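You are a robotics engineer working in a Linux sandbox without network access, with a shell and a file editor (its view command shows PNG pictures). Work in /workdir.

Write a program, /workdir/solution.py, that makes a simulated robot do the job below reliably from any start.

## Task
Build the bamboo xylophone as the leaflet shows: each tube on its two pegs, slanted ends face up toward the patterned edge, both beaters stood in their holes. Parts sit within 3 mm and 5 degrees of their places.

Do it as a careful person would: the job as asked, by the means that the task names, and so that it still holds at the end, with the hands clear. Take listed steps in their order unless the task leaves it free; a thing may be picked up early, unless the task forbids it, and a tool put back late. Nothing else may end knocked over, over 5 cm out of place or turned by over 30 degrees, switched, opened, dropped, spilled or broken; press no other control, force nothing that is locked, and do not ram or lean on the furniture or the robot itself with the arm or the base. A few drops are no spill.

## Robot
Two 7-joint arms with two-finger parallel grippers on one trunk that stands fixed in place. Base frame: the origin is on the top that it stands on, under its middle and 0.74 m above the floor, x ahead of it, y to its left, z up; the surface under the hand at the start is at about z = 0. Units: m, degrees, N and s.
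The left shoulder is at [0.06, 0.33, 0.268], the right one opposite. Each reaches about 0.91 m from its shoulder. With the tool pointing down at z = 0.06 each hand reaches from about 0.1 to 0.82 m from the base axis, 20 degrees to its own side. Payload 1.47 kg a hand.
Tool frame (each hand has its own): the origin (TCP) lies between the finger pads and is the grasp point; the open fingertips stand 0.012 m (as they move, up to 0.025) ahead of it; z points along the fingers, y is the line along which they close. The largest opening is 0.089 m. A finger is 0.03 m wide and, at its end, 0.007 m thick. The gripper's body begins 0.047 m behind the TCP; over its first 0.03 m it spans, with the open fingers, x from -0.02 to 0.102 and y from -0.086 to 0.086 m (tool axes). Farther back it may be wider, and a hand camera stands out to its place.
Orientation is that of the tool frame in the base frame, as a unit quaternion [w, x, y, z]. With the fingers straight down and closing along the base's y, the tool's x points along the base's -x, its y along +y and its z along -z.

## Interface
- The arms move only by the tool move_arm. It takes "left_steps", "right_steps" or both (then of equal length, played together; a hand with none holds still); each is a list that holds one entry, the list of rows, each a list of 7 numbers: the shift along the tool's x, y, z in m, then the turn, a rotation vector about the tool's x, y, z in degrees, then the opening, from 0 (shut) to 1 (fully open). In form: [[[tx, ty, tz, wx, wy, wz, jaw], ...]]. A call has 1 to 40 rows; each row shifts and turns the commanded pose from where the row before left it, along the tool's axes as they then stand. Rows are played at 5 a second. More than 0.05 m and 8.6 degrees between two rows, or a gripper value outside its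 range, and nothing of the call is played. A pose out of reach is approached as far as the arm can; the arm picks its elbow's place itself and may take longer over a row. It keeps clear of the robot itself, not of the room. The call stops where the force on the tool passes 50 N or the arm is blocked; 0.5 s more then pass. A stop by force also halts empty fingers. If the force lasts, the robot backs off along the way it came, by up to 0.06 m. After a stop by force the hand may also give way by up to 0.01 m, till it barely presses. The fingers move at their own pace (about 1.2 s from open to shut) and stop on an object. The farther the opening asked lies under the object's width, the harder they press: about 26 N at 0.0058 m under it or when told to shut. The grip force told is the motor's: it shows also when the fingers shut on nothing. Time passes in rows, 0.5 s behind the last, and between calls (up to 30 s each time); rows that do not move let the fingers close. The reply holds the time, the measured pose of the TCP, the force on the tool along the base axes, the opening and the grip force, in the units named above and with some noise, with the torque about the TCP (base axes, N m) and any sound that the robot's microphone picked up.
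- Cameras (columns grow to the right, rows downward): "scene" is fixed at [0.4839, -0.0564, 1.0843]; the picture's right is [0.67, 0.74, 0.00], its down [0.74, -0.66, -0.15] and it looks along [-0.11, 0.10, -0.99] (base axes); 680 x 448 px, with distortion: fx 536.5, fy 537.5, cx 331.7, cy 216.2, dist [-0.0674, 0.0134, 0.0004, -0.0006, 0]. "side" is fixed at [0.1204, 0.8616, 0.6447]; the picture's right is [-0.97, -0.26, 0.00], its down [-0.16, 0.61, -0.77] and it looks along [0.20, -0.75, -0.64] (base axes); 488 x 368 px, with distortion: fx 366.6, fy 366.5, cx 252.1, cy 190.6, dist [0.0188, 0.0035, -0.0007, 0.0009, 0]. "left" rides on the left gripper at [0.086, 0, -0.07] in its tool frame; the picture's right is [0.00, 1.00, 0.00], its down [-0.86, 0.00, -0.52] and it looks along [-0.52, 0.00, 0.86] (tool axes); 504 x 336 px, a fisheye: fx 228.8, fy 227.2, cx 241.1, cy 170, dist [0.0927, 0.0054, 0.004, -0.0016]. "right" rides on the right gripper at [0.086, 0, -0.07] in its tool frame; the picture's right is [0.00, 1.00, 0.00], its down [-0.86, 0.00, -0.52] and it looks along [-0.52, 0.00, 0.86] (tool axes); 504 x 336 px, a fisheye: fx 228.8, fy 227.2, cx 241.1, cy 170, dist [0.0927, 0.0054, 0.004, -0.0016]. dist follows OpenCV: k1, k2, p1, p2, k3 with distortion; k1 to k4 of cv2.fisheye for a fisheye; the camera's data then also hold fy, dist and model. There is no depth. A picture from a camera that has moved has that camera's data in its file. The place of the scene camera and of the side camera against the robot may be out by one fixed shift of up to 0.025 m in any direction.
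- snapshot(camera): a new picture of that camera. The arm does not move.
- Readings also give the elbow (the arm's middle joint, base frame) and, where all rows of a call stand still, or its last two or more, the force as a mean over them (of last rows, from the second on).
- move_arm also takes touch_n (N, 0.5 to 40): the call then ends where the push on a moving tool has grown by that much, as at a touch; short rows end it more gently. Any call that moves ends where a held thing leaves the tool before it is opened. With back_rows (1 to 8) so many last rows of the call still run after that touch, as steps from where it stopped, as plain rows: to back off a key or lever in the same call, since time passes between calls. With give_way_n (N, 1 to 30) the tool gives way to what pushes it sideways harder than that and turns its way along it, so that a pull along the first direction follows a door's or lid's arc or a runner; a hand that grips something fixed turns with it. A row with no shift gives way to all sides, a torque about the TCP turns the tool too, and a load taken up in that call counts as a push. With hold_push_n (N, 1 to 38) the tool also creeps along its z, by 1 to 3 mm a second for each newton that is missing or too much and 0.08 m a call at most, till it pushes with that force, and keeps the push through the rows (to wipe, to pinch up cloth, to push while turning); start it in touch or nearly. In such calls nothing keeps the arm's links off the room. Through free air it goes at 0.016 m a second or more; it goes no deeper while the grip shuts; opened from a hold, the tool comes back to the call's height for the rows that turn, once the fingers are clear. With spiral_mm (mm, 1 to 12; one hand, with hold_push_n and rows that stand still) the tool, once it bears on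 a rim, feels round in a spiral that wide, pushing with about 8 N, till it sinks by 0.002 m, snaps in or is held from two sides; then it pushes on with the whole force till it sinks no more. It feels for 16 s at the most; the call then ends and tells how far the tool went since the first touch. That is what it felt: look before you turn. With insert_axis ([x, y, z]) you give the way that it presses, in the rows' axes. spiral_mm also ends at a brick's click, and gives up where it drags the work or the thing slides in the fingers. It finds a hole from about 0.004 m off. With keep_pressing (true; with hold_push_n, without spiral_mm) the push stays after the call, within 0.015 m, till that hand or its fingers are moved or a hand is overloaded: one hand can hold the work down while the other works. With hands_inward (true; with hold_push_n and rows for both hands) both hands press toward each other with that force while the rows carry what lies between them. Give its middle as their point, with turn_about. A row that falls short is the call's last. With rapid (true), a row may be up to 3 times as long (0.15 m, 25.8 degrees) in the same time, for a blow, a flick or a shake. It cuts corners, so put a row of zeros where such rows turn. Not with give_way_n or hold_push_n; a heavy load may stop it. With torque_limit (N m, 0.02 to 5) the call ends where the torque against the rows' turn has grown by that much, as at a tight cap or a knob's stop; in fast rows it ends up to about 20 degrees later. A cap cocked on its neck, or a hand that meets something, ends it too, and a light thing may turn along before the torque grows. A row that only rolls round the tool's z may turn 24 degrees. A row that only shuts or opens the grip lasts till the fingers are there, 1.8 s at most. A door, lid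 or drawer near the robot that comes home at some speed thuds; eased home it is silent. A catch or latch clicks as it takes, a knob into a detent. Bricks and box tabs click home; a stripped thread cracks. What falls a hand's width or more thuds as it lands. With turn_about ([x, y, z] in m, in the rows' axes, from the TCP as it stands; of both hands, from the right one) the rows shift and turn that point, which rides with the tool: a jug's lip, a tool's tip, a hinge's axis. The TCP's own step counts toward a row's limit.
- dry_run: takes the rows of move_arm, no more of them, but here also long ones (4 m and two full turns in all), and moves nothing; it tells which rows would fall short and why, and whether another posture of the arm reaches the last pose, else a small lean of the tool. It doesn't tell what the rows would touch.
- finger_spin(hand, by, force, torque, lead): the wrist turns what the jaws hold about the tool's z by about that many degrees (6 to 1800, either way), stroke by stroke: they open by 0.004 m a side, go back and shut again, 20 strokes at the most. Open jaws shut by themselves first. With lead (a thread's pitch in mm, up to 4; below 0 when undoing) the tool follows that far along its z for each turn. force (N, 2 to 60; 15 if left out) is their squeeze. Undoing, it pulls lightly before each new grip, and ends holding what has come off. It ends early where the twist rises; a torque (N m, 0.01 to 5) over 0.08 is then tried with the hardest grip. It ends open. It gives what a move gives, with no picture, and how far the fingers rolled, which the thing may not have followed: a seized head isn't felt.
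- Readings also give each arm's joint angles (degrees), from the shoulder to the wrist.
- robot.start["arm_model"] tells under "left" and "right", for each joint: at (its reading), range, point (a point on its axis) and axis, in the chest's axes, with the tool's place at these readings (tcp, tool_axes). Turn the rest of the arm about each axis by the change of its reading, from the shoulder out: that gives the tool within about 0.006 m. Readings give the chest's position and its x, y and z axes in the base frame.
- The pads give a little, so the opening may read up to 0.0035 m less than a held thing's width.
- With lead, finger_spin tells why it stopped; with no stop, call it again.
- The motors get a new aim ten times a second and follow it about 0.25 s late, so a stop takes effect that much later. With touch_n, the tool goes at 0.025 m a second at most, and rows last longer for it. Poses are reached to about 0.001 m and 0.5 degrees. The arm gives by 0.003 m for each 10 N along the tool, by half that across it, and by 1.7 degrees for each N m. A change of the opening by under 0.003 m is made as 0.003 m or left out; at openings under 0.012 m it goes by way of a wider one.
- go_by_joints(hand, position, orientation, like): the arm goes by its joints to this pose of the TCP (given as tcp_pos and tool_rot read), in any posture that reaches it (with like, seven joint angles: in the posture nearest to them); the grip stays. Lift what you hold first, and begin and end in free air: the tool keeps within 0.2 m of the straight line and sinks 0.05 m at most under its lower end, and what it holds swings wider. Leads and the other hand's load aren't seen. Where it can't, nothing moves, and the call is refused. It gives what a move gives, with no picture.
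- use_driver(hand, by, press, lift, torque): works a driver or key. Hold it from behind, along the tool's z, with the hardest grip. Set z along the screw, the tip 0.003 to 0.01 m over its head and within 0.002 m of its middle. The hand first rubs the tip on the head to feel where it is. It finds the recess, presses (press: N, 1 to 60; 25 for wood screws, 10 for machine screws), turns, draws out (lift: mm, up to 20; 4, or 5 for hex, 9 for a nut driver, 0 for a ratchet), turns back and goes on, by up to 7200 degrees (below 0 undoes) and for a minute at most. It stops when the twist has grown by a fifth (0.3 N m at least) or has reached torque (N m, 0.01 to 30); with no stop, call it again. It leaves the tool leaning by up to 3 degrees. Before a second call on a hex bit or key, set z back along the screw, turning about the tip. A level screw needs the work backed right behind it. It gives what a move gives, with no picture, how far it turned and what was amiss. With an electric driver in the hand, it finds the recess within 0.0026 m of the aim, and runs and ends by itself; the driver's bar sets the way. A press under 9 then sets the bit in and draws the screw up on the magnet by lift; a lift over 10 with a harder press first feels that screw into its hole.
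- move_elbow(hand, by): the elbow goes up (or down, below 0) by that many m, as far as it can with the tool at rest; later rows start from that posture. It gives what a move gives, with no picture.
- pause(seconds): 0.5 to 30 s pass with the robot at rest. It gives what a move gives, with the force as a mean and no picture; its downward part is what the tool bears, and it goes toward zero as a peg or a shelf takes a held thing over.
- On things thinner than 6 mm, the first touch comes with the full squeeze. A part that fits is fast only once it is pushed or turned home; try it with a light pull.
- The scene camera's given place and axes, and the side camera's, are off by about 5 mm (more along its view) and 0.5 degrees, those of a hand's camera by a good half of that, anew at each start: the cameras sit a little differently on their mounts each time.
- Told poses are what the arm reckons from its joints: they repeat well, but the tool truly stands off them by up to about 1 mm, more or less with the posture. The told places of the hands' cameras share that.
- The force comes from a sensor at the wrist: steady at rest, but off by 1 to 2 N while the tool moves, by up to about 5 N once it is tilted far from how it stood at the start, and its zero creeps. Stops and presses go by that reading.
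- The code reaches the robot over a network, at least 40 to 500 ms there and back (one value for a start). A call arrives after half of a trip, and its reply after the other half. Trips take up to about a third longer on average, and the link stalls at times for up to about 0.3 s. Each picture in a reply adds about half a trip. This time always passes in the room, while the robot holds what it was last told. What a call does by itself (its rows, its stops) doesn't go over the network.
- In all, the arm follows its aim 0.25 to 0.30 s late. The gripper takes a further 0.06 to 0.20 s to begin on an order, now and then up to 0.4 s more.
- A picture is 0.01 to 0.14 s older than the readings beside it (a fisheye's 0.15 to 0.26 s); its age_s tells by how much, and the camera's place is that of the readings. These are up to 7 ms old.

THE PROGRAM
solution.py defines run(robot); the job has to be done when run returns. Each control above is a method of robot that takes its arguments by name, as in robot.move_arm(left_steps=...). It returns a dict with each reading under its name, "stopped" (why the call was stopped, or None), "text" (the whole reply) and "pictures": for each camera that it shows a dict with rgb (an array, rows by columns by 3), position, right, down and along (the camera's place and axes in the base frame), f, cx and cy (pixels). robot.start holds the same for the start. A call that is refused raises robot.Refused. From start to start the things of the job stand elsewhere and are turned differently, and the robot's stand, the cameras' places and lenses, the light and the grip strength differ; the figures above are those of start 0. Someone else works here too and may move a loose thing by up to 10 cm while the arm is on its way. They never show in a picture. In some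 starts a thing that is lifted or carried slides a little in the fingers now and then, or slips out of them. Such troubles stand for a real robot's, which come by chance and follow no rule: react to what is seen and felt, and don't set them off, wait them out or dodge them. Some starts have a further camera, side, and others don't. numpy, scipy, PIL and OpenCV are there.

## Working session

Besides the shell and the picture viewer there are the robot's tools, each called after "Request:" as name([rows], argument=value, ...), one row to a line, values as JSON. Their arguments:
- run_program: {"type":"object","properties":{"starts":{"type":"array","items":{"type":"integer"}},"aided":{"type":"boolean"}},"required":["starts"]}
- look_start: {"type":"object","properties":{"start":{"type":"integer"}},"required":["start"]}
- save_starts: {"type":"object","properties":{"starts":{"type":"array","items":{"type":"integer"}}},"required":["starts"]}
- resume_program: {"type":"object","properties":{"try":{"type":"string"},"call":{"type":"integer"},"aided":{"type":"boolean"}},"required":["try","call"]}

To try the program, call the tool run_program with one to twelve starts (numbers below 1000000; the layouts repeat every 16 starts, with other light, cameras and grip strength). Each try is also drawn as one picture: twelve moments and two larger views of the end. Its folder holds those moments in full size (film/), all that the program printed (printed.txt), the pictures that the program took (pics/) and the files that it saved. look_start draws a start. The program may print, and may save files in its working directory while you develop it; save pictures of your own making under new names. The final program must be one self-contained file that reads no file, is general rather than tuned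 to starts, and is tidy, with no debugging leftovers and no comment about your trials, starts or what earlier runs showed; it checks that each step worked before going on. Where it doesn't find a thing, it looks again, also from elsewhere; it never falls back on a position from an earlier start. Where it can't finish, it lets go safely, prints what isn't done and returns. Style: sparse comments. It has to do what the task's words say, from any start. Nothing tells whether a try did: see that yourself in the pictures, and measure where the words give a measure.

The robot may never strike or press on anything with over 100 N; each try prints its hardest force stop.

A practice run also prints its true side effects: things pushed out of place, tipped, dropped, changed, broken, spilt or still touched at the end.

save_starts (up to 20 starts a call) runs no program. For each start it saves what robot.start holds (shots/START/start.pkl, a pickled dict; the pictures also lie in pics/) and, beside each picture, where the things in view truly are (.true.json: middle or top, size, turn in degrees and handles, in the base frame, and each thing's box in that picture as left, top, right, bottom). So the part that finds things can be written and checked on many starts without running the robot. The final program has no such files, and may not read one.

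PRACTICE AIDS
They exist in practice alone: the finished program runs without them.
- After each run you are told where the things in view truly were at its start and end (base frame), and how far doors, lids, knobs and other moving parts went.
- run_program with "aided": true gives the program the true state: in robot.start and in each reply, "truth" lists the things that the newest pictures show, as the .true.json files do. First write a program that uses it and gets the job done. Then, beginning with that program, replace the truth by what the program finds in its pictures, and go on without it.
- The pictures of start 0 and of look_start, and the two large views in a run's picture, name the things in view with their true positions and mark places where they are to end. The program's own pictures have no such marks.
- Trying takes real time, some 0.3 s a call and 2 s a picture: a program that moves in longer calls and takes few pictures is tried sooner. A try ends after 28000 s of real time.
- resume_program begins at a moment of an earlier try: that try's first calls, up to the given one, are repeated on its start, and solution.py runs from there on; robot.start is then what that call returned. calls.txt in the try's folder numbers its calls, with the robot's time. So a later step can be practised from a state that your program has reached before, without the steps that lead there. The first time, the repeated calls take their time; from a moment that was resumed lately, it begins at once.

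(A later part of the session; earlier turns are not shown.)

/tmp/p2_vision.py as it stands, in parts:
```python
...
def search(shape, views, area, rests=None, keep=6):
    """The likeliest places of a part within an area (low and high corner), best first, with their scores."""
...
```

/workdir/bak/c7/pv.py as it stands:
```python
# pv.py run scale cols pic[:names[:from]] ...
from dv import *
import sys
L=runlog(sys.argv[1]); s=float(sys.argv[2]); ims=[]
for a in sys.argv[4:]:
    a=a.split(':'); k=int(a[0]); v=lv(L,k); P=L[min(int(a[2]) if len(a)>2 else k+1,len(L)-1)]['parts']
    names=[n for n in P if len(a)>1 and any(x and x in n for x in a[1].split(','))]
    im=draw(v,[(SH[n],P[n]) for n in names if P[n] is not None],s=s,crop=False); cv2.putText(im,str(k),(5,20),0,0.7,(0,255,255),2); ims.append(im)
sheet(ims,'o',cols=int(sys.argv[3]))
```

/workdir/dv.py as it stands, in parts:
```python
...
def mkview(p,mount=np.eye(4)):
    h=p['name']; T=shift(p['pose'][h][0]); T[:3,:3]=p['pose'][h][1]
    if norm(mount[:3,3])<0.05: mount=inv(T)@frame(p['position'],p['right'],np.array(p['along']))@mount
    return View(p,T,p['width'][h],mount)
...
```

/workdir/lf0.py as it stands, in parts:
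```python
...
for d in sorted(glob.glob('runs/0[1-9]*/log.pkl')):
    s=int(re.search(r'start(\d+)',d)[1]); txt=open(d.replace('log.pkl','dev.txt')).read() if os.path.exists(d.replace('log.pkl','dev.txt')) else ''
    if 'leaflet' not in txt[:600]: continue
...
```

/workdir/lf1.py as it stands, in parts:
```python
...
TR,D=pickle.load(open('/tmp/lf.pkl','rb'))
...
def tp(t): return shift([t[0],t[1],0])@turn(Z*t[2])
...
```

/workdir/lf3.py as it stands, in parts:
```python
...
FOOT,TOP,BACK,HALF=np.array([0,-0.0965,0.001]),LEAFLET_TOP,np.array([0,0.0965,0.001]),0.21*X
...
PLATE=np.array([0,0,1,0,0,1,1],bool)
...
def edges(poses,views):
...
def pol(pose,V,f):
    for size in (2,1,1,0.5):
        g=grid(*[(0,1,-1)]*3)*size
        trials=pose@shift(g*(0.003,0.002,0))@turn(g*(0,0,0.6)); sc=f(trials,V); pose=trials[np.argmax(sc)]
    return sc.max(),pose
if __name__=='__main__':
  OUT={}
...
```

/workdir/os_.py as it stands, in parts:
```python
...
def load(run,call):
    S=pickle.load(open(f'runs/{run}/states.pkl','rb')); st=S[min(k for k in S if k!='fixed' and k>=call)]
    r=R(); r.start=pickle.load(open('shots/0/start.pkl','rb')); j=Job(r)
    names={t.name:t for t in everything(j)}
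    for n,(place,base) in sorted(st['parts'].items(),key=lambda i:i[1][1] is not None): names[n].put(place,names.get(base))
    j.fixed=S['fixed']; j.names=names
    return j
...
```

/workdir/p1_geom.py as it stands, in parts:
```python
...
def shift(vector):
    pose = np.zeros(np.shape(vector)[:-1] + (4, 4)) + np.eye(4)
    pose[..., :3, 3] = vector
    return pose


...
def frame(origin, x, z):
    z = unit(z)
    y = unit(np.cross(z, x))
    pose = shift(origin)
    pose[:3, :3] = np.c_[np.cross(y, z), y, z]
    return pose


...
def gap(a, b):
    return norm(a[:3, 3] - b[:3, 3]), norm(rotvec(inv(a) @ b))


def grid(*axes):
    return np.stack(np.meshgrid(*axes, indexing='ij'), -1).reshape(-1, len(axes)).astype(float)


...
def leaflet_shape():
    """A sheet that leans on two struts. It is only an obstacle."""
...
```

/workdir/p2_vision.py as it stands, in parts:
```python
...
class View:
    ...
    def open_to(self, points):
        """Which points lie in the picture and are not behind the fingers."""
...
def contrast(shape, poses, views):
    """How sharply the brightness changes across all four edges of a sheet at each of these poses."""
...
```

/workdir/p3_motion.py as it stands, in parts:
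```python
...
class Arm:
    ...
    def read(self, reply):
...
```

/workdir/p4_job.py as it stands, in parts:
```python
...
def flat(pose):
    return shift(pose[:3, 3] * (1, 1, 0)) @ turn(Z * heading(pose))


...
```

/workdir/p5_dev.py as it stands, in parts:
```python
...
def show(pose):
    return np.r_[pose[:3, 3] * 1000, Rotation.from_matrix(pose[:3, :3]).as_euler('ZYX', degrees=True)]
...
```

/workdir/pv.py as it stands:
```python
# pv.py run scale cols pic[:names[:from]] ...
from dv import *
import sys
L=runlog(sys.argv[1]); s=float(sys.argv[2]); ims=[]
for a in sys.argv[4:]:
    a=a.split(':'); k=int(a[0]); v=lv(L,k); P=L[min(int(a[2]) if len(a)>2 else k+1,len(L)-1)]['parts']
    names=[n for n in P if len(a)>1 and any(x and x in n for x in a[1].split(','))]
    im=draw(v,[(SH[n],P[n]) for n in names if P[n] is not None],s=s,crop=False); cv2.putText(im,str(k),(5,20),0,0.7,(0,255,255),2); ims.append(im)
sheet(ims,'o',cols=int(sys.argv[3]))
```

Request:
run_program(starts=[0,4,5,6,7,8,10,12,14,19,26,22], aided=true)

```text
start 0: the program ran to its end; ended at 60 s after 42 calls; force stops 0; side effects: none; picture: runs/033_start0/film.png
truly, at the start (base frame, m): xylophone board middle [0.464, -0.017, 0.009], turned -174.0 degrees; trestle middle [0.354, -0.297, 0.07], turned -86.0 degrees; beater middle [0.347, -0.172, 0.063], turned -86.0 degrees; trestle middle [0.402, -0.293, 0.07], turned -86.0 degrees; beater middle [0.395, -0.169, 0.063], turned -86.0 degrees; pink banded bamboo tube middle [0.368, 0.17, 0.009], turned 101.0 degrees; purple banded bamboo tube middle [0.216, -0.312, 0.009], turned 117.0 degrees; blue banded bamboo tube middle [0.171, 0.168, 0.009], turned -79.0 degrees; teal banded bamboo tube middle [0.29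, 0.495, 0.009], turned -128.0 degrees; green banded bamboo tube middle [0.226, -0.169, 0.009], turned -143.0 degrees; yellow banded bamboo tube middle [0.166, -0.011, 0.009], turned -128.0 degrees; orange banded bamboo tube middle [0.313, 0.368, 0.009], turned -98.0 degrees; red banded bamboo tube middle [0.319, 0.316, 0.009], turned -87.0 degrees; lantern leaflet middle [0.551, -0.38, 0.133], turned 90.0 degrees; trestle stand middle [0.377, -0.282, 0.009], turned -86.0 degrees; grooved post middle [0.715, 0.175, 0.073], turned 90.0 degrees
truly, at the end (base frame, m): xylophone board middle [0.464, -0.017, 0.009], turned -174.0 degrees; trestle middle [0.354, -0.297, 0.07], turned -86.0 degrees; beater middle [0.347, -0.172, 0.063], turned -86.0 degrees; trestle middle [0.402, -0.293, 0.07], turned -86.0 degrees; beater middle [0.395, -0.169, 0.063], turned -86.0 degrees; pink banded bamboo tube middle [0.368, 0.17, 0.009], turned 101.0 degrees; purple banded bamboo tube middle [0.216, -0.312, 0.009], turned 117.0 degrees; blue banded bamboo tube middle [0.171, 0.168, 0.009], turned -79.0 degrees; teal banded bamboo tube middle [0.29, 0.495, 0.009], turned -128.0 degrees; green banded bamboo tube middle [0.226, -0.169, 0.009], turned -143.0 degrees; yellow banded bamboo tube middle [0.166, -0.011, 0.009], turned -128.0 degrees; orange banded bamboo tube middle [0.313, 0.368, 0.009], turned -98.0 degrees; red banded bamboo tube middle [0.319, 0.316, 0.009], turned -87.0 degrees; urn handle middle [0.27, 0.808, 0.045], turned -90.0 degrees; urn handle middle [0.27, 0.873, 0.045], turned -90.0 degrees; candlestick stem middle [0.38, 0.83, 0.045], turned -90.0 degrees

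cpu 0 pics 12

start 4: the program ran to its end; ended at 63 s after 42 calls; force stops 0; side effects: none; picture: runs/033_start4/film.png
truly, at the start (base frame, m): xylophone board middle [0.439, -0.217, 0.009], turned -21.0 degrees; trestle middle [0.345, -0.519, 0.07], turned -90.0 degrees; beater middle [0.346, -0.394, 0.063], turned -90.0 degrees; trestle middle [0.393, -0.519, 0.07], turned -90.0 degrees; beater middle [0.394, -0.394, 0.063], turned -90.0 degrees; pink banded bamboo tube middle [0.314, 0.089, 0.009], turned -97.0 degrees; purple banded bamboo tube middle [0.114, -0.481, 0.009], turned 107.0 degrees; blue banded bamboo tube middle [0.169, -0.171, 0.009], turned -81.0 degrees; teal banded bamboo tube middle [0.132, 0.115, 0.009], turned 77.0 degrees; green banded bamboo tube middle [0.2, -0.62, 0.009], turned -162.0 degrees; yellow banded bamboo tube middle [0.138, -0.09, 0.009], turned 69.0 degrees; orange banded bamboo tube middle [0.232, 0.315, 0.009], turned 123.0 degrees; red banded bamboo tube middle [0.194, 0.018, 0.009], turned 97.0 degrees; xylophone leaflet middle [0.556, 0.161, 0.133], turned -88.0 degrees; grooved post middle [0.715, 0.015, 0.073], turned 90.0 degrees; grooved post middle [0.715, -0.025, 0.073], turned 90.0 degrees
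truly, at the end (base frame, m): xylophone board middle [0.439, -0.217, 0.009], turned -21.0 degrees; trestle middle [0.345, -0.519, 0.07], turned -90.0 degrees; beater middle [0.346, -0.394, 0.063], turned -90.0 degrees; trestle middle [0.393, -0.519, 0.07], turned -90.0 degrees; beater middle [0.394, -0.394, 0.063], turned -90.0 degrees; pink banded bamboo tube middle [0.314, 0.089, 0.009], turned -97.0 degrees; purple banded bamboo tube middle [0.114, -0.481, 0.009], turned 107.0 degrees; blue banded bamboo tube middle [0.169, -0.171, 0.009], turned -81.0 degrees; teal banded bamboo tube middle [0.132, 0.115, 0.009], turned 77.0 degrees; green banded bamboo tube middle [0.2, -0.62, 0.009], turned -162.0 degrees; yellow banded bamboo tube middle [0.138, -0.09, 0.009], turned 69.0 degrees; orange banded bamboo tube middle [0.232, 0.315, 0.009], turned 123.0 degrees; red banded bamboo tube middle [0.194, 0.018, 0.009], turned 97.0 degrees; urn handle middle [0.27, 0.673, 0.045], turned -90.0 degrees; urn handle middle [0.27, 0.608, 0.045], turned -90.0 degrees; brass urn middle [0.375, 0.75, 0.051], turned -70.0 degrees

cpu 0 pics 12

start 5: the program ran to its end; ended at 81 s after 42 calls; force stops 0; side effects: none; picture: runs/033_start5/film.png
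truly, at the start (base frame, m): xylophone board middle [0.434, -0.011, 0.009], turned 174.0 degrees; trestle middle [0.311, -0.285, 0.07], turned -111.0 degrees; beater middle [0.357, -0.17, 0.063], turned -111.0 degrees; trestle middle [0.356, -0.303, 0.07], turned -111.0 degrees; beater middle [0.402, -0.187, 0.063], turned -111.0 degrees; pink banded bamboo tube middle [0.29, 0.327, 0.009], turned -98.0 degrees; purple banded bamboo tube middle [0.105, -0.234, 0.009], turned -71.0 degrees; blue banded bamboo tube middle [0.328, 0.221, 0.009], turned -91.0 degrees; teal banded bamboo tube middle [0.274, 0.45, 0.009], turned -102.0 degrees; green banded bamboo tube middle [0.128, -0.029, 0.009], turned 138.0 degrees; yellow banded bamboo tube middle [0.237, 0.16, 0.009], turned -107.0 degrees; orange banded bamboo tube middle [0.311, 0.391, 0.009], turned -90.0 degrees; red banded bamboo tube middle [0.335, 0.277, 0.009], turned -90.0 degrees; trestle stand middle [0.339, -0.281, 0.009], turned -111.0 degrees; lantern leaflet middle [0.551, -0.38, 0.133], turned 90.0 degrees; xylophone leaflet middle [0.553, 0.374, 0.133], turned -92.0 degrees
truly, at the end (base frame, m): xylophone board middle [0.434, -0.011, 0.009], turned 174.0 degrees; trestle middle [0.311, -0.285, 0.07], turned -111.0 degrees; beater middle [0.357, -0.17, 0.063], turned -111.0 degrees; trestle middle [0.356, -0.303, 0.07], turned -111.0 degrees; beater middle [0.402, -0.187, 0.063], turned -111.0 degrees; pink banded bamboo tube middle [0.29, 0.327, 0.009], turned -98.0 degrees; purple banded bamboo tube middle [0.105, -0.234, 0.009], turned -71.0 degrees; blue banded bamboo tube middle [0.328, 0.221, 0.009], turned -91.0 degrees; teal banded bamboo tube middle [0.274, 0.45, 0.009], turned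 -102.0 degrees; green banded bamboo tube middle [0.128, -0.029, 0.009], turned 138.0 degrees; yellow banded bamboo tube middle [0.237, 0.16, 0.009], turned -107.0 degrees; orange banded bamboo tube middle [0.311, 0.391, 0.009], turned -90.0 degrees; red banded bamboo tube middle [0.335, 0.277, 0.009], turned -90.0 degrees; urn handle middle [0.27, 0.808, 0.045], turned -90.0 degrees; urn handle middle [0.27, 0.873, 0.045], turned -90.0 degrees; candlestick stem middle [0.38, 0.83, 0.045], turned -90.0 degrees

cpu 0 pics 12

start 6: the program ran to its end; ended at 66 s after 42 calls; force stops 0; side effects: none; picture: runs/033_start6/film.png
truly, at the start (base frame, m): xylophone board middle [0.377, 0.101, 0.009], turned -82.0 degrees; trestle middle [0.356, -0.26, 0.07], turned -84.0 degrees; beater middle [0.344, -0.136, 0.063], turned -84.0 degrees; trestle middle [0.404, -0.255, 0.07], turned -84.0 degrees; beater middle [0.392, -0.131, 0.063], turned -84.0 degrees; pink banded bamboo tube middle [0.209, 0.291, 0.009], turned -54.0 degrees; purple banded bamboo tube middle [0.194, -0.027, 0.009], turned 24.0 degrees; blue banded bamboo tube middle [0.539, 0.035, 0.009], turned 158.0 degrees; teal banded bamboo tube middle [0.198, 0.568, 0.009], turned -62.0 degrees; green banded bamboo tube middle [0.113, -0.175, 0.009], turned 101.0 degrees; yellow banded bamboo tube middle [0.168, 0.137, 0.009], turned 11.0 degrees; orange banded bamboo tube middle [0.355, 0.449, 0.009], turned -74.0 degrees; red banded bamboo tube middle [0.284, 0.37, 0.009], turned -87.0 degrees; lantern leaflet middle [0.551, -0.28, 0.133], turned 90.0 degrees; grooved post middle [0.715, 0.275, 0.073], turned 90.0 degrees; xylophone leaflet middle [0.559, 0.48, 0.133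], turned -90.0 degrees
truly, at the end (base frame, m): xylophone board middle [0.377, 0.101, 0.009], turned -82.0 degrees; trestle middle [0.356, -0.26, 0.07], turned -84.0 degrees; beater middle [0.344, -0.136, 0.063], turned -84.0 degrees; trestle middle [0.404, -0.255, 0.07], turned -84.0 degrees; beater middle [0.392, -0.131, 0.063], turned -84.0 degrees; pink banded bamboo tube middle [0.209, 0.291, 0.009], turned -54.0 degrees; purple banded bamboo tube middle [0.194, -0.027, 0.009], turned 24.0 degrees; blue banded bamboo tube middle [0.539, 0.035, 0.009], turned 158.0 degrees; teal banded bamboo tube middle [0.198, 0.568, 0.009], turned -62.0 degrees; green banded bamboo tube middle [0.113, -0.175, 0.009], turned 101.0 degrees; yellow banded bamboo tube middle [0.168, 0.137, 0.009], turned 11.0 degrees; orange banded bamboo tube middle [0.355, 0.449, 0.009], turned -74.0 degrees; red banded bamboo tube middle [0.284, 0.37, 0.009], turned -87.0 degrees; urn handle middle [0.27, 0.908, 0.045], turned -90.0 degrees; candlestick stem middle [0.38, 0.93, 0.045], turned -90.0 degrees; urn handle middle [0.27, 0.973, 0.045], turned -90.0 degrees

cpu 0 pics 12

start 7: the program ran to its end; ended at 76 s after 42 calls; force stops 0; side effects: none; picture: runs/033_start7/film.png
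truly, at the start (base frame, m): xylophone board middle [0.405, 0.033, 0.009], turned 174.0 degrees; trestle middle [0.33, -0.287, 0.07], turned -101.0 degrees; beater middle [0.354, -0.165, 0.063], turned -101.0 degrees; trestle middle [0.377, -0.296, 0.07], turned -101.0 degrees; beater middle [0.401, -0.174, 0.063], turned -101.0 degrees; pink banded bamboo tube middle [0.16, 0.2, 0.009], turned -63.0 degrees; purple banded bamboo tube middle [0.205, -0.241, 0.009], turned 180.0 degrees; blue banded bamboo tube middle [0.327, 0.195, 0.009], turned 75.0 degrees; teal banded bamboo tube middle [0.259, 0.438, 0.009], turned -97.0 degrees; green banded bamboo tube middle [0.186, -0.019, 0.009], turned 32.0 degrees; yellow banded bamboo tube middle [0.346, 0.261, 0.009], turned -89.0 degrees; orange banded bamboo tube middle [0.165, 0.532, 0.009], turned 100.0 degrees; red banded bamboo tube middle [0.318, 0.37, 0.009], turned -79.0 degrees; lantern leaflet middle [0.551, -0.33, 0.133], turned 90.0 degrees; trestle stand middle [0.356, -0.278, 0.009], turned -101.0 degrees; xylophone leaflet middle [0.558, 0.381, 0.133], turned -93.0 degrees
truly, at the end (base frame, m): xylophone board middle [0.405, 0.033, 0.009], turned 174.0 degrees; trestle middle [0.33, -0.287, 0.07], turned -101.0 degrees; beater middle [0.354, -0.165, 0.063], turned -101.0 degrees; trestle middle [0.377, -0.296, 0.07], turned -101.0 degrees; beater middle [0.401, -0.174, 0.063], turned -101.0 degrees; pink banded bamboo tube middle [0.16, 0.2, 0.009], turned -63.0 degrees; purple banded bamboo tube middle [0.205, -0.241, 0.009], turned 180.0 degrees; blue banded bamboo tube middle [0.327, 0.195, 0.009], turned 75.0 degrees; teal banded bamboo tube middle [0.259, 0.438, 0.009], turned -97.0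 degrees; green banded bamboo tube middle [0.186, -0.019, 0.009], turned 32.0 degrees; yellow banded bamboo tube middle [0.346, 0.261, 0.009], turned -89.0 degrees; orange banded bamboo tube middle [0.165, 0.532, 0.009], turned 100.0 degrees; red banded bamboo tube middle [0.318, 0.37, 0.009], turned -79.0 degrees; urn handle middle [0.27, 0.858, 0.045], turned -90.0 degrees; urn handle middle [0.27, 0.923, 0.045], turned -90.0 degrees; candlestick stem middle [0.38, 0.88, 0.045], turned -90.0 degrees

cpu 0 pics 12

start 8: the program ran to its end; ended at 70 s after 42 calls; force stops 0; side effects: none; picture: runs/033_start8/film.png
truly, at the start (base frame, m): xylophone board middle [0.42, 0.11, 0.009], turned 91.0 degrees; trestle middle [0.365, -0.261, 0.07], turned -88.0 degrees; beater middle [0.363, -0.137, 0.063], turned -88.0 degrees; trestle middle [0.413, -0.26, 0.07], turned -88.0 degrees; beater middle [0.411, -0.135, 0.063], turned -88.0 degrees; pink banded bamboo tube middle [0.197, 0.474, 0.009], turned 74.0 degrees; purple banded bamboo tube middle [0.219, -0.046, 0.009], turned -3.0 degrees; blue banded bamboo tube middle [0.295, 0.311, 0.009], turned -110.0 degrees; teal banded bamboo tube middle [0.312, 0.533, 0.009], turned -93.0 degrees; green banded bamboo tube middle [0.192, -0.194, 0.009], turned -68.0 degrees; yellow banded bamboo tube middle [0.147, 0.174, 0.009], turned 33.0 degrees; orange banded bamboo tube middle [0.346, 0.608, 0.009], turned 75.0 degrees; red banded bamboo tube middle [0.319, 0.385, 0.009], turned -99.0 degrees; lantern leaflet middle [0.551, -0.28, 0.133], turned 90.0 degrees; trestle stand middle [0.389, -0.247, 0.009], turned -88.0 degrees; lantern roof middle [0.75, -0.08, 0.031], turned 90.0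 degrees
truly, at the end (base frame, m): xylophone board middle [0.42, 0.11, 0.009], turned 91.0 degrees; trestle middle [0.365, -0.261, 0.07], turned -88.0 degrees; beater middle [0.363, -0.137, 0.063], turned -88.0 degrees; trestle middle [0.413, -0.26, 0.07], turned -88.0 degrees; beater middle [0.411, -0.135, 0.063], turned -88.0 degrees; pink banded bamboo tube middle [0.197, 0.474, 0.009], turned 74.0 degrees; purple banded bamboo tube middle [0.219, -0.046, 0.009], turned -3.0 degrees; blue banded bamboo tube middle [0.295, 0.311, 0.009], turned -110.0 degrees; teal banded bamboo tube middle [0.312, 0.533, 0.009], turned -93.0 degrees; green banded bamboo tube middle [0.192, -0.194, 0.009], turned -68.0 degrees; yellow banded bamboo tube middle [0.147, 0.174, 0.009], turned 33.0 degrees; orange banded bamboo tube middle [0.346, 0.608, 0.009], turned 75.0 degrees; red banded bamboo tube middle [0.319, 0.385, 0.009], turned -99.0 degrees; urn handle middle [0.27, 0.908, 0.045], turned -90.0 degrees; candlestick stem middle [0.38, 0.93, 0.045], turned -90.0 degrees; urn handle middle [0.27, 0.973, 0.045], turned -90.0 degrees

cpu 0 pics 12

start 10: the program ran to its end; ended at 66 s after 42 calls; force stops 0; side effects: none; picture: runs/033_start10/film.png
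truly, at the start (base frame, m): xylophone board middle [0.456, -0.213, 0.009], turned -175.0 degrees; trestle middle [0.269, -0.531, 0.07], turned -111.0 degrees; beater middle [0.315, -0.415, 0.063], turned -111.0 degrees; trestle middle [0.314, -0.548, 0.07], turned -111.0 degrees; beater middle [0.359, -0.432, 0.063], turned -111.0 degrees; pink banded bamboo tube middle [0.176, 0.056, 0.009], turned -138.0 degrees; purple banded bamboo tube middle [0.221, -0.337, 0.009], turned 95.0 degrees; blue banded bamboo tube middle [0.158, -0.122, 0.009], turned 1.0 degrees; teal banded bamboo tube middle [0.186, 0.201, 0.009], turned -139.0 degrees; green banded bamboo tube middle [0.052, -0.497, 0.009], turned -163.0 degrees; yellow banded bamboo tube middle [0.417, -0.061, 0.009], turned 86.0 degrees; orange banded bamboo tube middle [0.343, 0.073, 0.009], turned -97.0 degrees; red banded bamboo tube middle [0.348, 0.013, 0.009], turned -92.0 degrees; xylophone leaflet middle [0.559, 0.18, 0.133], turned -90.0 degrees; trestle stand middle [0.296, -0.527, 0.009], turned -111.0 degrees; grooved post middle [0.715, -0.025, 0.073], turned 90.0 degrees
truly, at the end (base frame, m): xylophone board middle [0.456, -0.213, 0.009], turned -175.0 degrees; trestle middle [0.269, -0.531, 0.07], turned -111.0 degrees; beater middle [0.315, -0.415, 0.063], turned -111.0 degrees; trestle middle [0.314, -0.548, 0.07], turned -111.0 degrees; beater middle [0.359, -0.432, 0.063], turned -111.0 degrees; pink banded bamboo tube middle [0.176, 0.056, 0.009], turned -138.0 degrees; purple banded bamboo tube middle [0.221, -0.337, 0.009], turned 95.0 degrees; blue banded bamboo tube middle [0.158, -0.122, 0.009], turned 1.0 degrees; teal banded bamboo tube middle [0.186, 0.201, 0.009],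 turned -139.0 degrees; green banded bamboo tube middle [0.052, -0.497, 0.009], turned -163.0 degrees; yellow banded bamboo tube middle [0.417, -0.061, 0.009], turned 86.0 degrees; orange banded bamboo tube middle [0.343, 0.073, 0.009], turned -97.0 degrees; red banded bamboo tube middle [0.348, 0.013, 0.009], turned -92.0 degrees; urn handle middle [0.27, 0.673, 0.045], turned -90.0 degrees; urn handle middle [0.27, 0.608, 0.045], turned -90.0 degrees; brass urn middle [0.375, 0.75, 0.051], turned -70.0 degrees

cpu 0 pics 12

start 12: the program ran to its end; ended at 68 s after 42 calls; force stops 0; side effects: none; picture: runs/033_start12/film.png
truly, at the start (base frame, m): xylophone board middle [0.454, 0.092, 0.009], turned -164.0 degrees; trestle middle [0.334, -0.221, 0.07], turned -97.0 degrees; beater middle [0.35, -0.097, 0.063], turned -97.0 degrees; trestle middle [0.382, -0.227, 0.07], turned -97.0 degrees; beater middle [0.397, -0.103, 0.063], turned -97.0 degrees; pink banded bamboo tube middle [0.244, 0.331, 0.009], turned 110.0 degrees; purple banded bamboo tube middle [0.146, 0.016, 0.009], turned -52.0 degrees; blue banded bamboo tube middle [0.2, 0.183, 0.009], turned -29.0 degrees; teal banded bamboo tube middle [0.302, 0.566, 0.009], turned -128.0 degrees; green banded bamboo tube middle [0.137, -0.14, 0.009], turned -58.0 degrees; yellow banded bamboo tube middle [0.352, 0.252, 0.009], turned -95.0 degrees; orange banded bamboo tube middle [0.272, 0.472, 0.009], turned -90.0 degrees; red banded bamboo tube middle [0.289, 0.414, 0.009], turned 76.0 degrees; lantern leaflet middle [0.551, -0.28, 0.133], turned 90.0 degrees; trestle stand middle [0.359, -0.21, 0.009], turned -97.0 degrees; xylophone leaflet middle [0.56, 0.477,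 0.133], turned -93.0 degrees
truly, at the end (base frame, m): xylophone board middle [0.454, 0.092, 0.009], turned -164.0 degrees; trestle middle [0.334, -0.221, 0.07], turned -97.0 degrees; beater middle [0.35, -0.097, 0.063], turned -97.0 degrees; trestle middle [0.382, -0.227, 0.07], turned -97.0 degrees; beater middle [0.397, -0.103, 0.063], turned -97.0 degrees; pink banded bamboo tube middle [0.244, 0.331, 0.009], turned 110.0 degrees; purple banded bamboo tube middle [0.146, 0.016, 0.009], turned -52.0 degrees; blue banded bamboo tube middle [0.2, 0.183, 0.009], turned -29.0 degrees; teal banded bamboo tube middle [0.302, 0.566, 0.009], turned -128.0 degrees; green banded bamboo tube middle [0.137, -0.14, 0.009], turned -58.0 degrees; yellow banded bamboo tube middle [0.352, 0.252, 0.009], turned -95.0 degrees; orange banded bamboo tube middle [0.272, 0.472, 0.009], turned -90.0 degrees; red banded bamboo tube middle [0.289, 0.414, 0.009], turned 76.0 degrees; urn handle middle [0.27, 0.908, 0.045], turned -90.0 degrees; candlestick stem middle [0.38, 0.93, 0.045], turned -90.0 degrees; urn handle middle [0.27, 0.973, 0.045], turned -90.0 degrees

cpu 0 pics 12

start 14: the program ran to its end; ended at 61 s after 42 calls; force stops 0; side effects: none; picture: runs/033_start14/film.png
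truly, at the start (base frame, m): xylophone board middle [0.306, 0.231, 0.009], turned 175.0 degrees; trestle middle [0.326, -0.026, 0.07], turned -98.0 degrees; beater middle [0.345, 0.097, 0.063], turned -98.0 degrees; trestle middle [0.373, -0.033, 0.07], turned -98.0 degrees; beater middle [0.392, 0.09, 0.063], turned -98.0 degrees; pink banded bamboo tube middle [0.294, 0.57, 0.009], turned -102.0 degrees; purple banded bamboo tube middle [0.118, 0.009, 0.009], turned 130.0 degrees; blue banded bamboo tube middle [0.288, 0.427, 0.009], turned -99.0 degrees; teal banded bamboo tube middle [0.23, 0.675, 0.009], turned 35.0 degrees; green banded bamboo tube middle [0.189, -0.175, 0.009], turned -14.0 degrees; yellow banded bamboo tube middle [0.262, 0.376, 0.009], turned -85.0 degrees; orange banded bamboo tube middle [0.131, 0.506, 0.009], turned -68.0 degrees; red banded bamboo tube middle [0.335, 0.486, 0.009], turned -87.0 degrees; lantern leaflet middle [0.551, -0.18, 0.133], turned 90.0 degrees; trestle stand middle [0.351, -0.016, 0.009], turned -98.0 degrees; lantern roof middle [0.75, 0.02, 0.031], turned 90.0 degrees
truly, at the end (base frame, m): xylophone board middle [0.306, 0.231, 0.009], turned 175.0 degrees; trestle middle [0.326, -0.026, 0.07], turned -98.0 degrees; beater middle [0.345, 0.097, 0.063], turned -98.0 degrees; trestle middle [0.373, -0.033, 0.07], turned -98.0 degrees; beater middle [0.392, 0.09, 0.063], turned -98.0 degrees; pink banded bamboo tube middle [0.294, 0.57, 0.009], turned -102.0 degrees; purple banded bamboo tube middle [0.118, 0.009, 0.009], turned 130.0 degrees; blue banded bamboo tube middle [0.288, 0.427, 0.009], turned -99.0 degrees; teal banded bamboo tube middle [0.23, 0.675, 0.009], turned 35.0 degrees; green banded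 bamboo tube middle [0.189, -0.175, 0.009], turned -14.0 degrees; yellow banded bamboo tube middle [0.262, 0.376, 0.009], turned -85.0 degrees; orange banded bamboo tube middle [0.131, 0.506, 0.009], turned -68.0 degrees; red banded bamboo tube middle [0.335, 0.486, 0.009], turned -87.0 degrees; xylophone leaflet middle [0.554, 0.563, 0.133], turned -92.0 degrees

cpu 0 pics 12

start 19: the program ran to its end; ended at 68 s after 42 calls; force stops 0; side effects: none; picture: runs/033_start19/film.png
truly, at the start (base frame, m): xylophone board middle [0.257, 0.079, 0.009], turned 164.0 degrees; trestle middle [0.329, -0.235, 0.07], turned -88.0 degrees; beater middle [0.326, -0.111, 0.063], turned -88.0 degrees; trestle middle [0.377, -0.234, 0.07], turned -88.0 degrees; beater middle [0.374, -0.109, 0.063], turned -88.0 degrees; pink banded bamboo tube middle [0.387, 0.403, 0.009], turned -75.0 degrees; purple banded bamboo tube middle [0.102, -0.178, 0.009], turned 27.0 degrees; blue banded bamboo tube middle [0.517, 0.078, 0.009], turned -124.0 degrees; teal banded bamboo tube middle [0.203, 0.577, 0.009], turned 109.0 degrees; green banded bamboo tube middle [0.275, -0.21, 0.009], turned 177.0 degrees; yellow banded bamboo tube middle [0.338, 0.311, 0.009], turned -111.0 degrees; orange banded bamboo tube middle [0.269, 0.459, 0.009], turned -90.0 degrees; red banded bamboo tube middle [0.246, 0.509, 0.009], turned -92.0 degrees; trestle stand middle [0.352, -0.221, 0.009], turned -88.0 degrees; lantern leaflet middle [0.551, -0.28, 0.133], turned 90.0 degrees; grooved post middle [0.715, 0.275, 0.073], turned 90.0 degrees
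truly, at the end (base frame, m): xylophone board middle [0.257, 0.079, 0.009], turned 164.0 degrees; trestle middle [0.329, -0.235, 0.07], turned -88.0 degrees; beater middle [0.326, -0.111, 0.063], turned -88.0 degrees; trestle middle [0.377, -0.234, 0.07], turned -88.0 degrees; beater middle [0.374, -0.109, 0.063], turned -88.0 degrees; pink banded bamboo tube middle [0.387, 0.403, 0.009], turned -75.0 degrees; purple banded bamboo tube middle [0.102, -0.178, 0.009], turned 27.0 degrees; blue banded bamboo tube middle [0.517, 0.078, 0.009], turned -124.0 degrees; teal banded bamboo tube middle [0.203, 0.577, 0.009], turned 109.0 degrees; green banded bamboo tube middle [0.275, -0.21, 0.009], turned 177.0 degrees; yellow banded bamboo tube middle [0.338, 0.311, 0.009], turned -111.0 degrees; orange banded bamboo tube middle [0.269, 0.459, 0.009], turned -90.0 degrees; red banded bamboo tube middle [0.246, 0.509, 0.009], turned -92.0 degrees; urn handle middle [0.27, 0.908, 0.045], turned -90.0 degrees; candlestick stem middle [0.38, 0.93, 0.045], turned -90.0 degrees; urn handle middle [0.27, 0.973, 0.045], turned -90.0 degrees

cpu 0 pics 12

start 26: the program ran to its end; ended at 67 s after 42 calls; force stops 0; side effects: none; picture: runs/033_start26/film.png
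truly, at the start (base frame, m): xylophone board middle [0.455, -0.213, 0.009], turned -175.0 degrees; trestle middle [0.269, -0.531, 0.07], turned -111.0 degrees; beater middle [0.314, -0.415, 0.063], turned -111.0 degrees; trestle middle [0.314, -0.548, 0.07], turned -111.0 degrees; beater middle [0.359, -0.432, 0.063], turned -111.0 degrees; pink banded bamboo tube middle [0.176, 0.056, 0.009], turned -138.0 degrees; purple banded bamboo tube middle [0.22, -0.337, 0.009], turned 95.0 degrees; blue banded bamboo tube middle [0.158, -0.122, 0.009], turned 1.0 degrees; teal banded bamboo tube middle [0.186, 0.2, 0.009], turned -139.0 degrees; green banded bamboo tube middle [0.052, -0.497, 0.009], turned -163.0 degrees; yellow banded bamboo tube middle [0.417, -0.061, 0.009], turned 86.0 degrees; orange banded bamboo tube middle [0.343, 0.073, 0.009], turned -97.0 degrees; red banded bamboo tube middle [0.348, 0.013, 0.009], turned -92.0 degrees; lantern leaflet middle [0.551, -0.58, 0.133], turned 90.0 degrees; trestle stand middle [0.296, -0.527, 0.009], turned -111.0 degrees; xylophone leaflet middle [0.559, 0.18, 0.133], turned -90.0 degrees
truly, at the end (base frame, m): xylophone board middle [0.455, -0.213, 0.009], turned -175.0 degrees; trestle middle [0.269, -0.531, 0.07], turned -111.0 degrees; beater middle [0.314, -0.415, 0.063], turned -111.0 degrees; trestle middle [0.314, -0.548, 0.07], turned -111.0 degrees; beater middle [0.359, -0.432, 0.063], turned -111.0 degrees; pink banded bamboo tube middle [0.176, 0.056, 0.009], turned -138.0 degrees; purple banded bamboo tube middle [0.22, -0.337, 0.009], turned 95.0 degrees; blue banded bamboo tube middle [0.158, -0.122, 0.009], turned 1.0 degrees; teal banded bamboo tube middle [0.186, 0.2, 0.009], turned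 -139.0 degrees; green banded bamboo tube middle [0.052, -0.497, 0.009], turned -163.0 degrees; yellow banded bamboo tube middle [0.417, -0.061, 0.009], turned 86.0 degrees; orange banded bamboo tube middle [0.343, 0.073, 0.009], turned -97.0 degrees; red banded bamboo tube middle [0.348, 0.013, 0.009], turned -92.0 degrees; urn handle middle [0.27, 0.673, 0.045], turned -90.0 degrees; urn handle middle [0.27, 0.608, 0.045], turned -90.0 degrees; brass urn middle [0.375, 0.75, 0.051], turned -70.0 degrees

cpu 0 pics 12

start 22: the program ran to its end; ended at 68 s after 42 calls; force stops 0; side effects: none; picture: runs/033_start22/film.png
truly, at the start (base frame, m): xylophone board middle [0.377, 0.101, 0.009], turned -82.0 degrees; trestle middle [0.356, -0.26, 0.07], turned -84.0 degrees; beater middle [0.344, -0.136, 0.063], turned -84.0 degrees; trestle middle [0.404, -0.255, 0.07], turned -84.0 degrees; beater middle [0.392, -0.131, 0.063], turned -84.0 degrees; pink banded bamboo tube middle [0.209, 0.291, 0.009], turned -54.0 degrees; purple banded bamboo tube middle [0.194, -0.027, 0.009], turned 24.0 degrees; blue banded bamboo tube middle [0.539, 0.035, 0.009], turned 158.0 degrees; teal banded bamboo tube middle [0.198, 0.568, 0.009], turned -62.0 degrees; green banded bamboo tube middle [0.113, -0.175, 0.009], turned 101.0 degrees; yellow banded bamboo tube middle [0.168, 0.137, 0.009], turned 11.0 degrees; orange banded bamboo tube middle [0.355, 0.449, 0.009], turned -74.0 degrees; red banded bamboo tube middle [0.284, 0.37, 0.009], turned -87.0 degrees; lantern leaflet middle [0.551, -0.28, 0.133], turned 90.0 degrees; trestle stand middle [0.378, -0.244, 0.009], turned -84.0 degrees; grooved post middle [0.715, 0.275, 0.073], turned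 90.0 degrees
truly, at the end (base frame, m): xylophone board middle [0.377, 0.101, 0.009], turned -82.0 degrees; trestle middle [0.356, -0.26, 0.07], turned -84.0 degrees; beater middle [0.344, -0.136, 0.063], turned -84.0 degrees; trestle middle [0.404, -0.255, 0.07], turned -84.0 degrees; beater middle [0.392, -0.131, 0.063], turned -84.0 degrees; pink banded bamboo tube middle [0.209, 0.291, 0.009], turned -54.0 degrees; purple banded bamboo tube middle [0.194, -0.027, 0.009], turned 24.0 degrees; blue banded bamboo tube middle [0.539, 0.035, 0.009], turned 158.0 degrees; teal banded bamboo tube middle [0.198, 0.568, 0.009], turned -62.0 degrees; green banded bamboo tube middle [0.113, -0.175, 0.009], turned 101.0 degrees; yellow banded bamboo tube middle [0.168, 0.137, 0.009], turned 11.0 degrees; orange banded bamboo tube middle [0.355, 0.449, 0.009], turned -74.0 degrees; red banded bamboo tube middle [0.284, 0.37, 0.009], turned -87.0 degrees; urn handle middle [0.27, 0.908, 0.045], turned -90.0 degrees; candlestick stem middle [0.38, 0.93, 0.045], turned -90.0 degrees; urn handle middle [0.27, 0.973, 0.045], turned -90.0 degrees

cpu 0 pics 12
```

```bash
cd /workdir
sed -E 's/ +\[pic[^]]*\]//g' runs/033_start4/dev.txt | head -12; python3 pv.py 033_start26 0.8 4 0 1 7 6; cp v/o.png v/o1.png;  python3 pv.py 033_start12 0.8 4 0 1 7 6; python3 -c "
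import cv2,numpy as np; cv2.imwrite('v/o.png',np.vstack([cv2.imread('v/o1.png'),cv2.imread('v/o.png')]))"
```

```text
   True [-41.4 -41.7  -6.3 117.5   8.6  91.6 134.4]
   True [  44.   -39.1    6.8  116.1   -9.2   90.8 -131.4]
   True [ 66.5 -27.8  -8.6 129.4  15.   52.2 -38.5]
   True [ 15.4 -14.9  -6.7 114.2  29.8  77.1 -87. ]
   True [ -29.7   -3.2   -4.8   98.5   25.4  102.1 -123.1]
   True [ -70.4   15.     2.    73.8   12.2  119.9 -155. ]
   True [-41.2 -42.1  -6.5 117.9   8.4  91.3 134.5]
   True [  43.8  -39.1    7.1  116.1   -9.1   91.  -131.6]
   True [ 66.2 -27.8  -8.4 129.5  15.4  52.2 -38.9]
   True [ 15.4 -14.7  -6.7 114.   29.7  77.4 -87. ]
   True [ -30.1   -3.1   -4.3   98.5   25.4  102.1 -122.8]
   True [ -70.3   14.5    1.7   74.2   12.2  119.6 -155.4]
```

View /workdir/v/o.png

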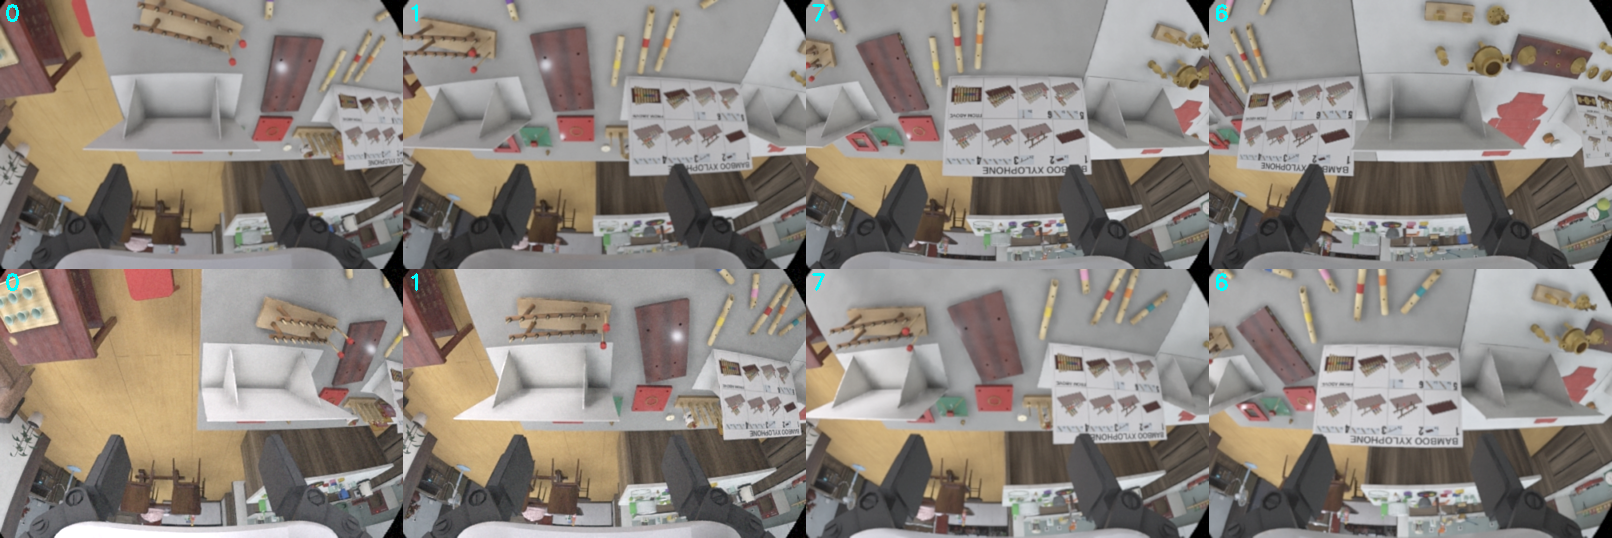

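```bash
cd /workdir && cat > lf6.py <<'EOF'
import lf3
from lf3 import *
import glob,re
TR[14]['xylo']=(0.554,0.563,-92)
def sc4(poses,views): return contrast(SHL,poses,views)
def sc7(poses,views):
    t,c=edges(poses,views); t,c=t.sum(2),c.sum(2); w=np.where(PLATE,c/(c+5),1); e=t/(c+2)
    return np.exp((w*np.log(e+0.03)).sum(1)/w.sum(1))
def cands(views,kinds):
    poses,cell=[],0.002
    for view in views:
        xs,ys=np.arange(0,0.75,cell),view.eye[1]+np.arange(-0.45,0.45,cell)
        for e in kinds:
            z=e[2]; flat=np.clip(150*view.read(view.rgb,grid(xs,ys,[z])).mean(-1),0,255).reshape(len(xs),-1)
            lines=cv2.createLineSegmentDetector().detect(np.uint8(flat.T))[0]
            for ends in [] if lines is None else lines.reshape(-1,2,2)*cell+(xs[0],ys[0]):
                ends=np.c_[ends,[z]*2]; length=norm(ends[1]-ends[0])
                if 0.1<length<0.44 and view.open_to(ends.mean(0)):
                    slides=np.arange(length/2-0.22,0.22-length/2,0.008)
                    for side in (1,-1): poses+=list(frame(ends.mean(0),side*(ends[1]-ends[0]),Z)@shift(slides[:,None]*X-e))
    return np.reshape(poses,(-1,4,4))
SHL=leaflet_shape()
if __name__=='__main__':
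 for f,kinds in ((sc4,[TOP]),(sc7,[TOP,FOOT])):
  for d in sorted(glob.glob('runs/033*/log.pkl')):
    t0=time.time(); s=int(re.search(r'start(\d+)',d)[1]); V=[mkview(p,p['mount']) for p in pickle.load(open(d,'rb'))]; P=cands(V,kinds); n0=len(P)
    P=P[(P[:,0,3]>0.1)&(P[:,0,3]<0.75)&(abs(P[:,1,3])<0.9)]
    sc=np.concatenate([f(b,V) for b in np.array_split(P,len(P)//3000+1)]); found=[]
    for _ in range(30):
        p=P[np.argmax(sc)]; sc[norm((P-p)[:,:2].reshape(-1,8),axis=1)<0.06]=0; found.append(pol(p,V,f))
    found.sort(key=lambda i:-i[0]); kept=[]; o=f'{s} {len(P)} {time.time()-t0:.0f}s'; s%=16
    for a,p in found:
        if all(norm(p[:3,3]-q[:3,3])>0.4 for q in kept):
            kept.append(p); m=[k for k,t in TR[s].items() if gap(tp(t),p)[0]<0.015 and gap(tp(t),p)[1]<3]
            o+=' %s:%.2f'%(m[0] if m else '?'+str(np.round(show(p)[[0,1,3]])),a)
    o+=' | slid '+' '.join('%.2f'%max([a for a,p in found if 0.02<gap(tp(t),p)[0]<0.35],default=0) for t in TR[s].values())
    print(o,flush=True)
EOF
timeout 570 python3 lf6.py
```

```text
0 8025 6s xylo:0.82 lant:0.77 ?[557. 818.  90.]:0.63 | slid 0.55 0.47
10 7731 6s xylo:0.71 gift:0.58 lant:0.57 | slid 0.48 0.42 0.48
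12 7776 6s xylo:0.78 lant:0.77 ?[541. 913.  89.]:0.52 | slid 0.44 0.46
14 8897 6s xylo:0.83 lant:0.76 ?[359. 186.  88.]:0.30 | slid 0.47 0.44
19 7761 6s xylo:0.82 lant:0.73 ?[547. 892.  90.]:0.49 | slid 0.46 0.47
22 7016 6s xylo:0.82 lant:0.69 ?[542. 909.  89.]:0.54 | slid 0.42 0.47
26 8524 6s xylo:0.73 gift:0.58 lant:0.51 | slid 0.45 0.43 0.45
4 7312 6s xylo:0.84 lant:0.76 gift:0.60 ?[ 130. -174.   90.]:0.28 | slid 0.48 0.48 0.48
5 8889 6s xylo:0.77 lant:0.75 ?[556. 817.  90.]:0.63 | slid 0.55 0.51
6 7316 6s xylo:0.85 lant:0.73 ?[550. 911.  87.]:0.58 ?[387. 102. -81.]:0.30 | slid 0.44 0.48
7 9229 6s xylo:0.72 ?[561. 872.  89.]:0.63 lant:0.58 | slid 0.38 0.36
8 7567 6s xylo:0.75 lant:0.62 ?[542. 911.  89.]:0.54 | slid 0.40 0.50
0 20190 5s xylo:0.85 lant:0.79 ?[559. 815.  90.]:0.43 | slid 0.58 0.51
10 19373 4s xylo:0.72 lant:0.64 gift:0.54 | slid 0.53 0.52 0.53
12 21770 5s xylo:0.82 lant:0.79 ?[540. 913.  89.]:0.41 | slid 0.47 0.46
14 20609 4s xylo:0.84 lant:0.77 ?[ 284. -786.   -1.]:0.36 ?[244. 244.  -5.]:0.29 | slid 0.41 0.53
19 22133 4s xylo:0.85 lant:0.79 ?[559. 888.  88.]:0.40 ?[197.  99. 163.]:0.32 | slid 0.44 0.50
22 20481 4s xylo:0.85 lant:0.73 | slid 0.42 0.46
26 21692 4s xylo:0.76 lant:0.62 gift:0.43 | slid 0.51 0.50 0.51
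4 18416 4s xylo:0.87 lant:0.76 gift:0.43 ?[ 129. -174.   90.]:0.30 | slid 0.49 0.43 0.49
5 22827 5s xylo:0.80 lant:0.78 ?[559. 814.  89.]:0.47 ?[ 149. -690.  180.]:0.34 | slid 0.52 0.55
6 21768 4s xylo:0.87 lant:0.75 ?[544. 879.  90.]:0.36 | slid 0.43 0.52
7 23158 5s xylo:0.75 lant:0.67 ?[560. 863.  89.]:0.52 | slid 0.42 0.42
8 21586 4s xylo:0.78 lant:0.63 | slid 0.42 0.53
```

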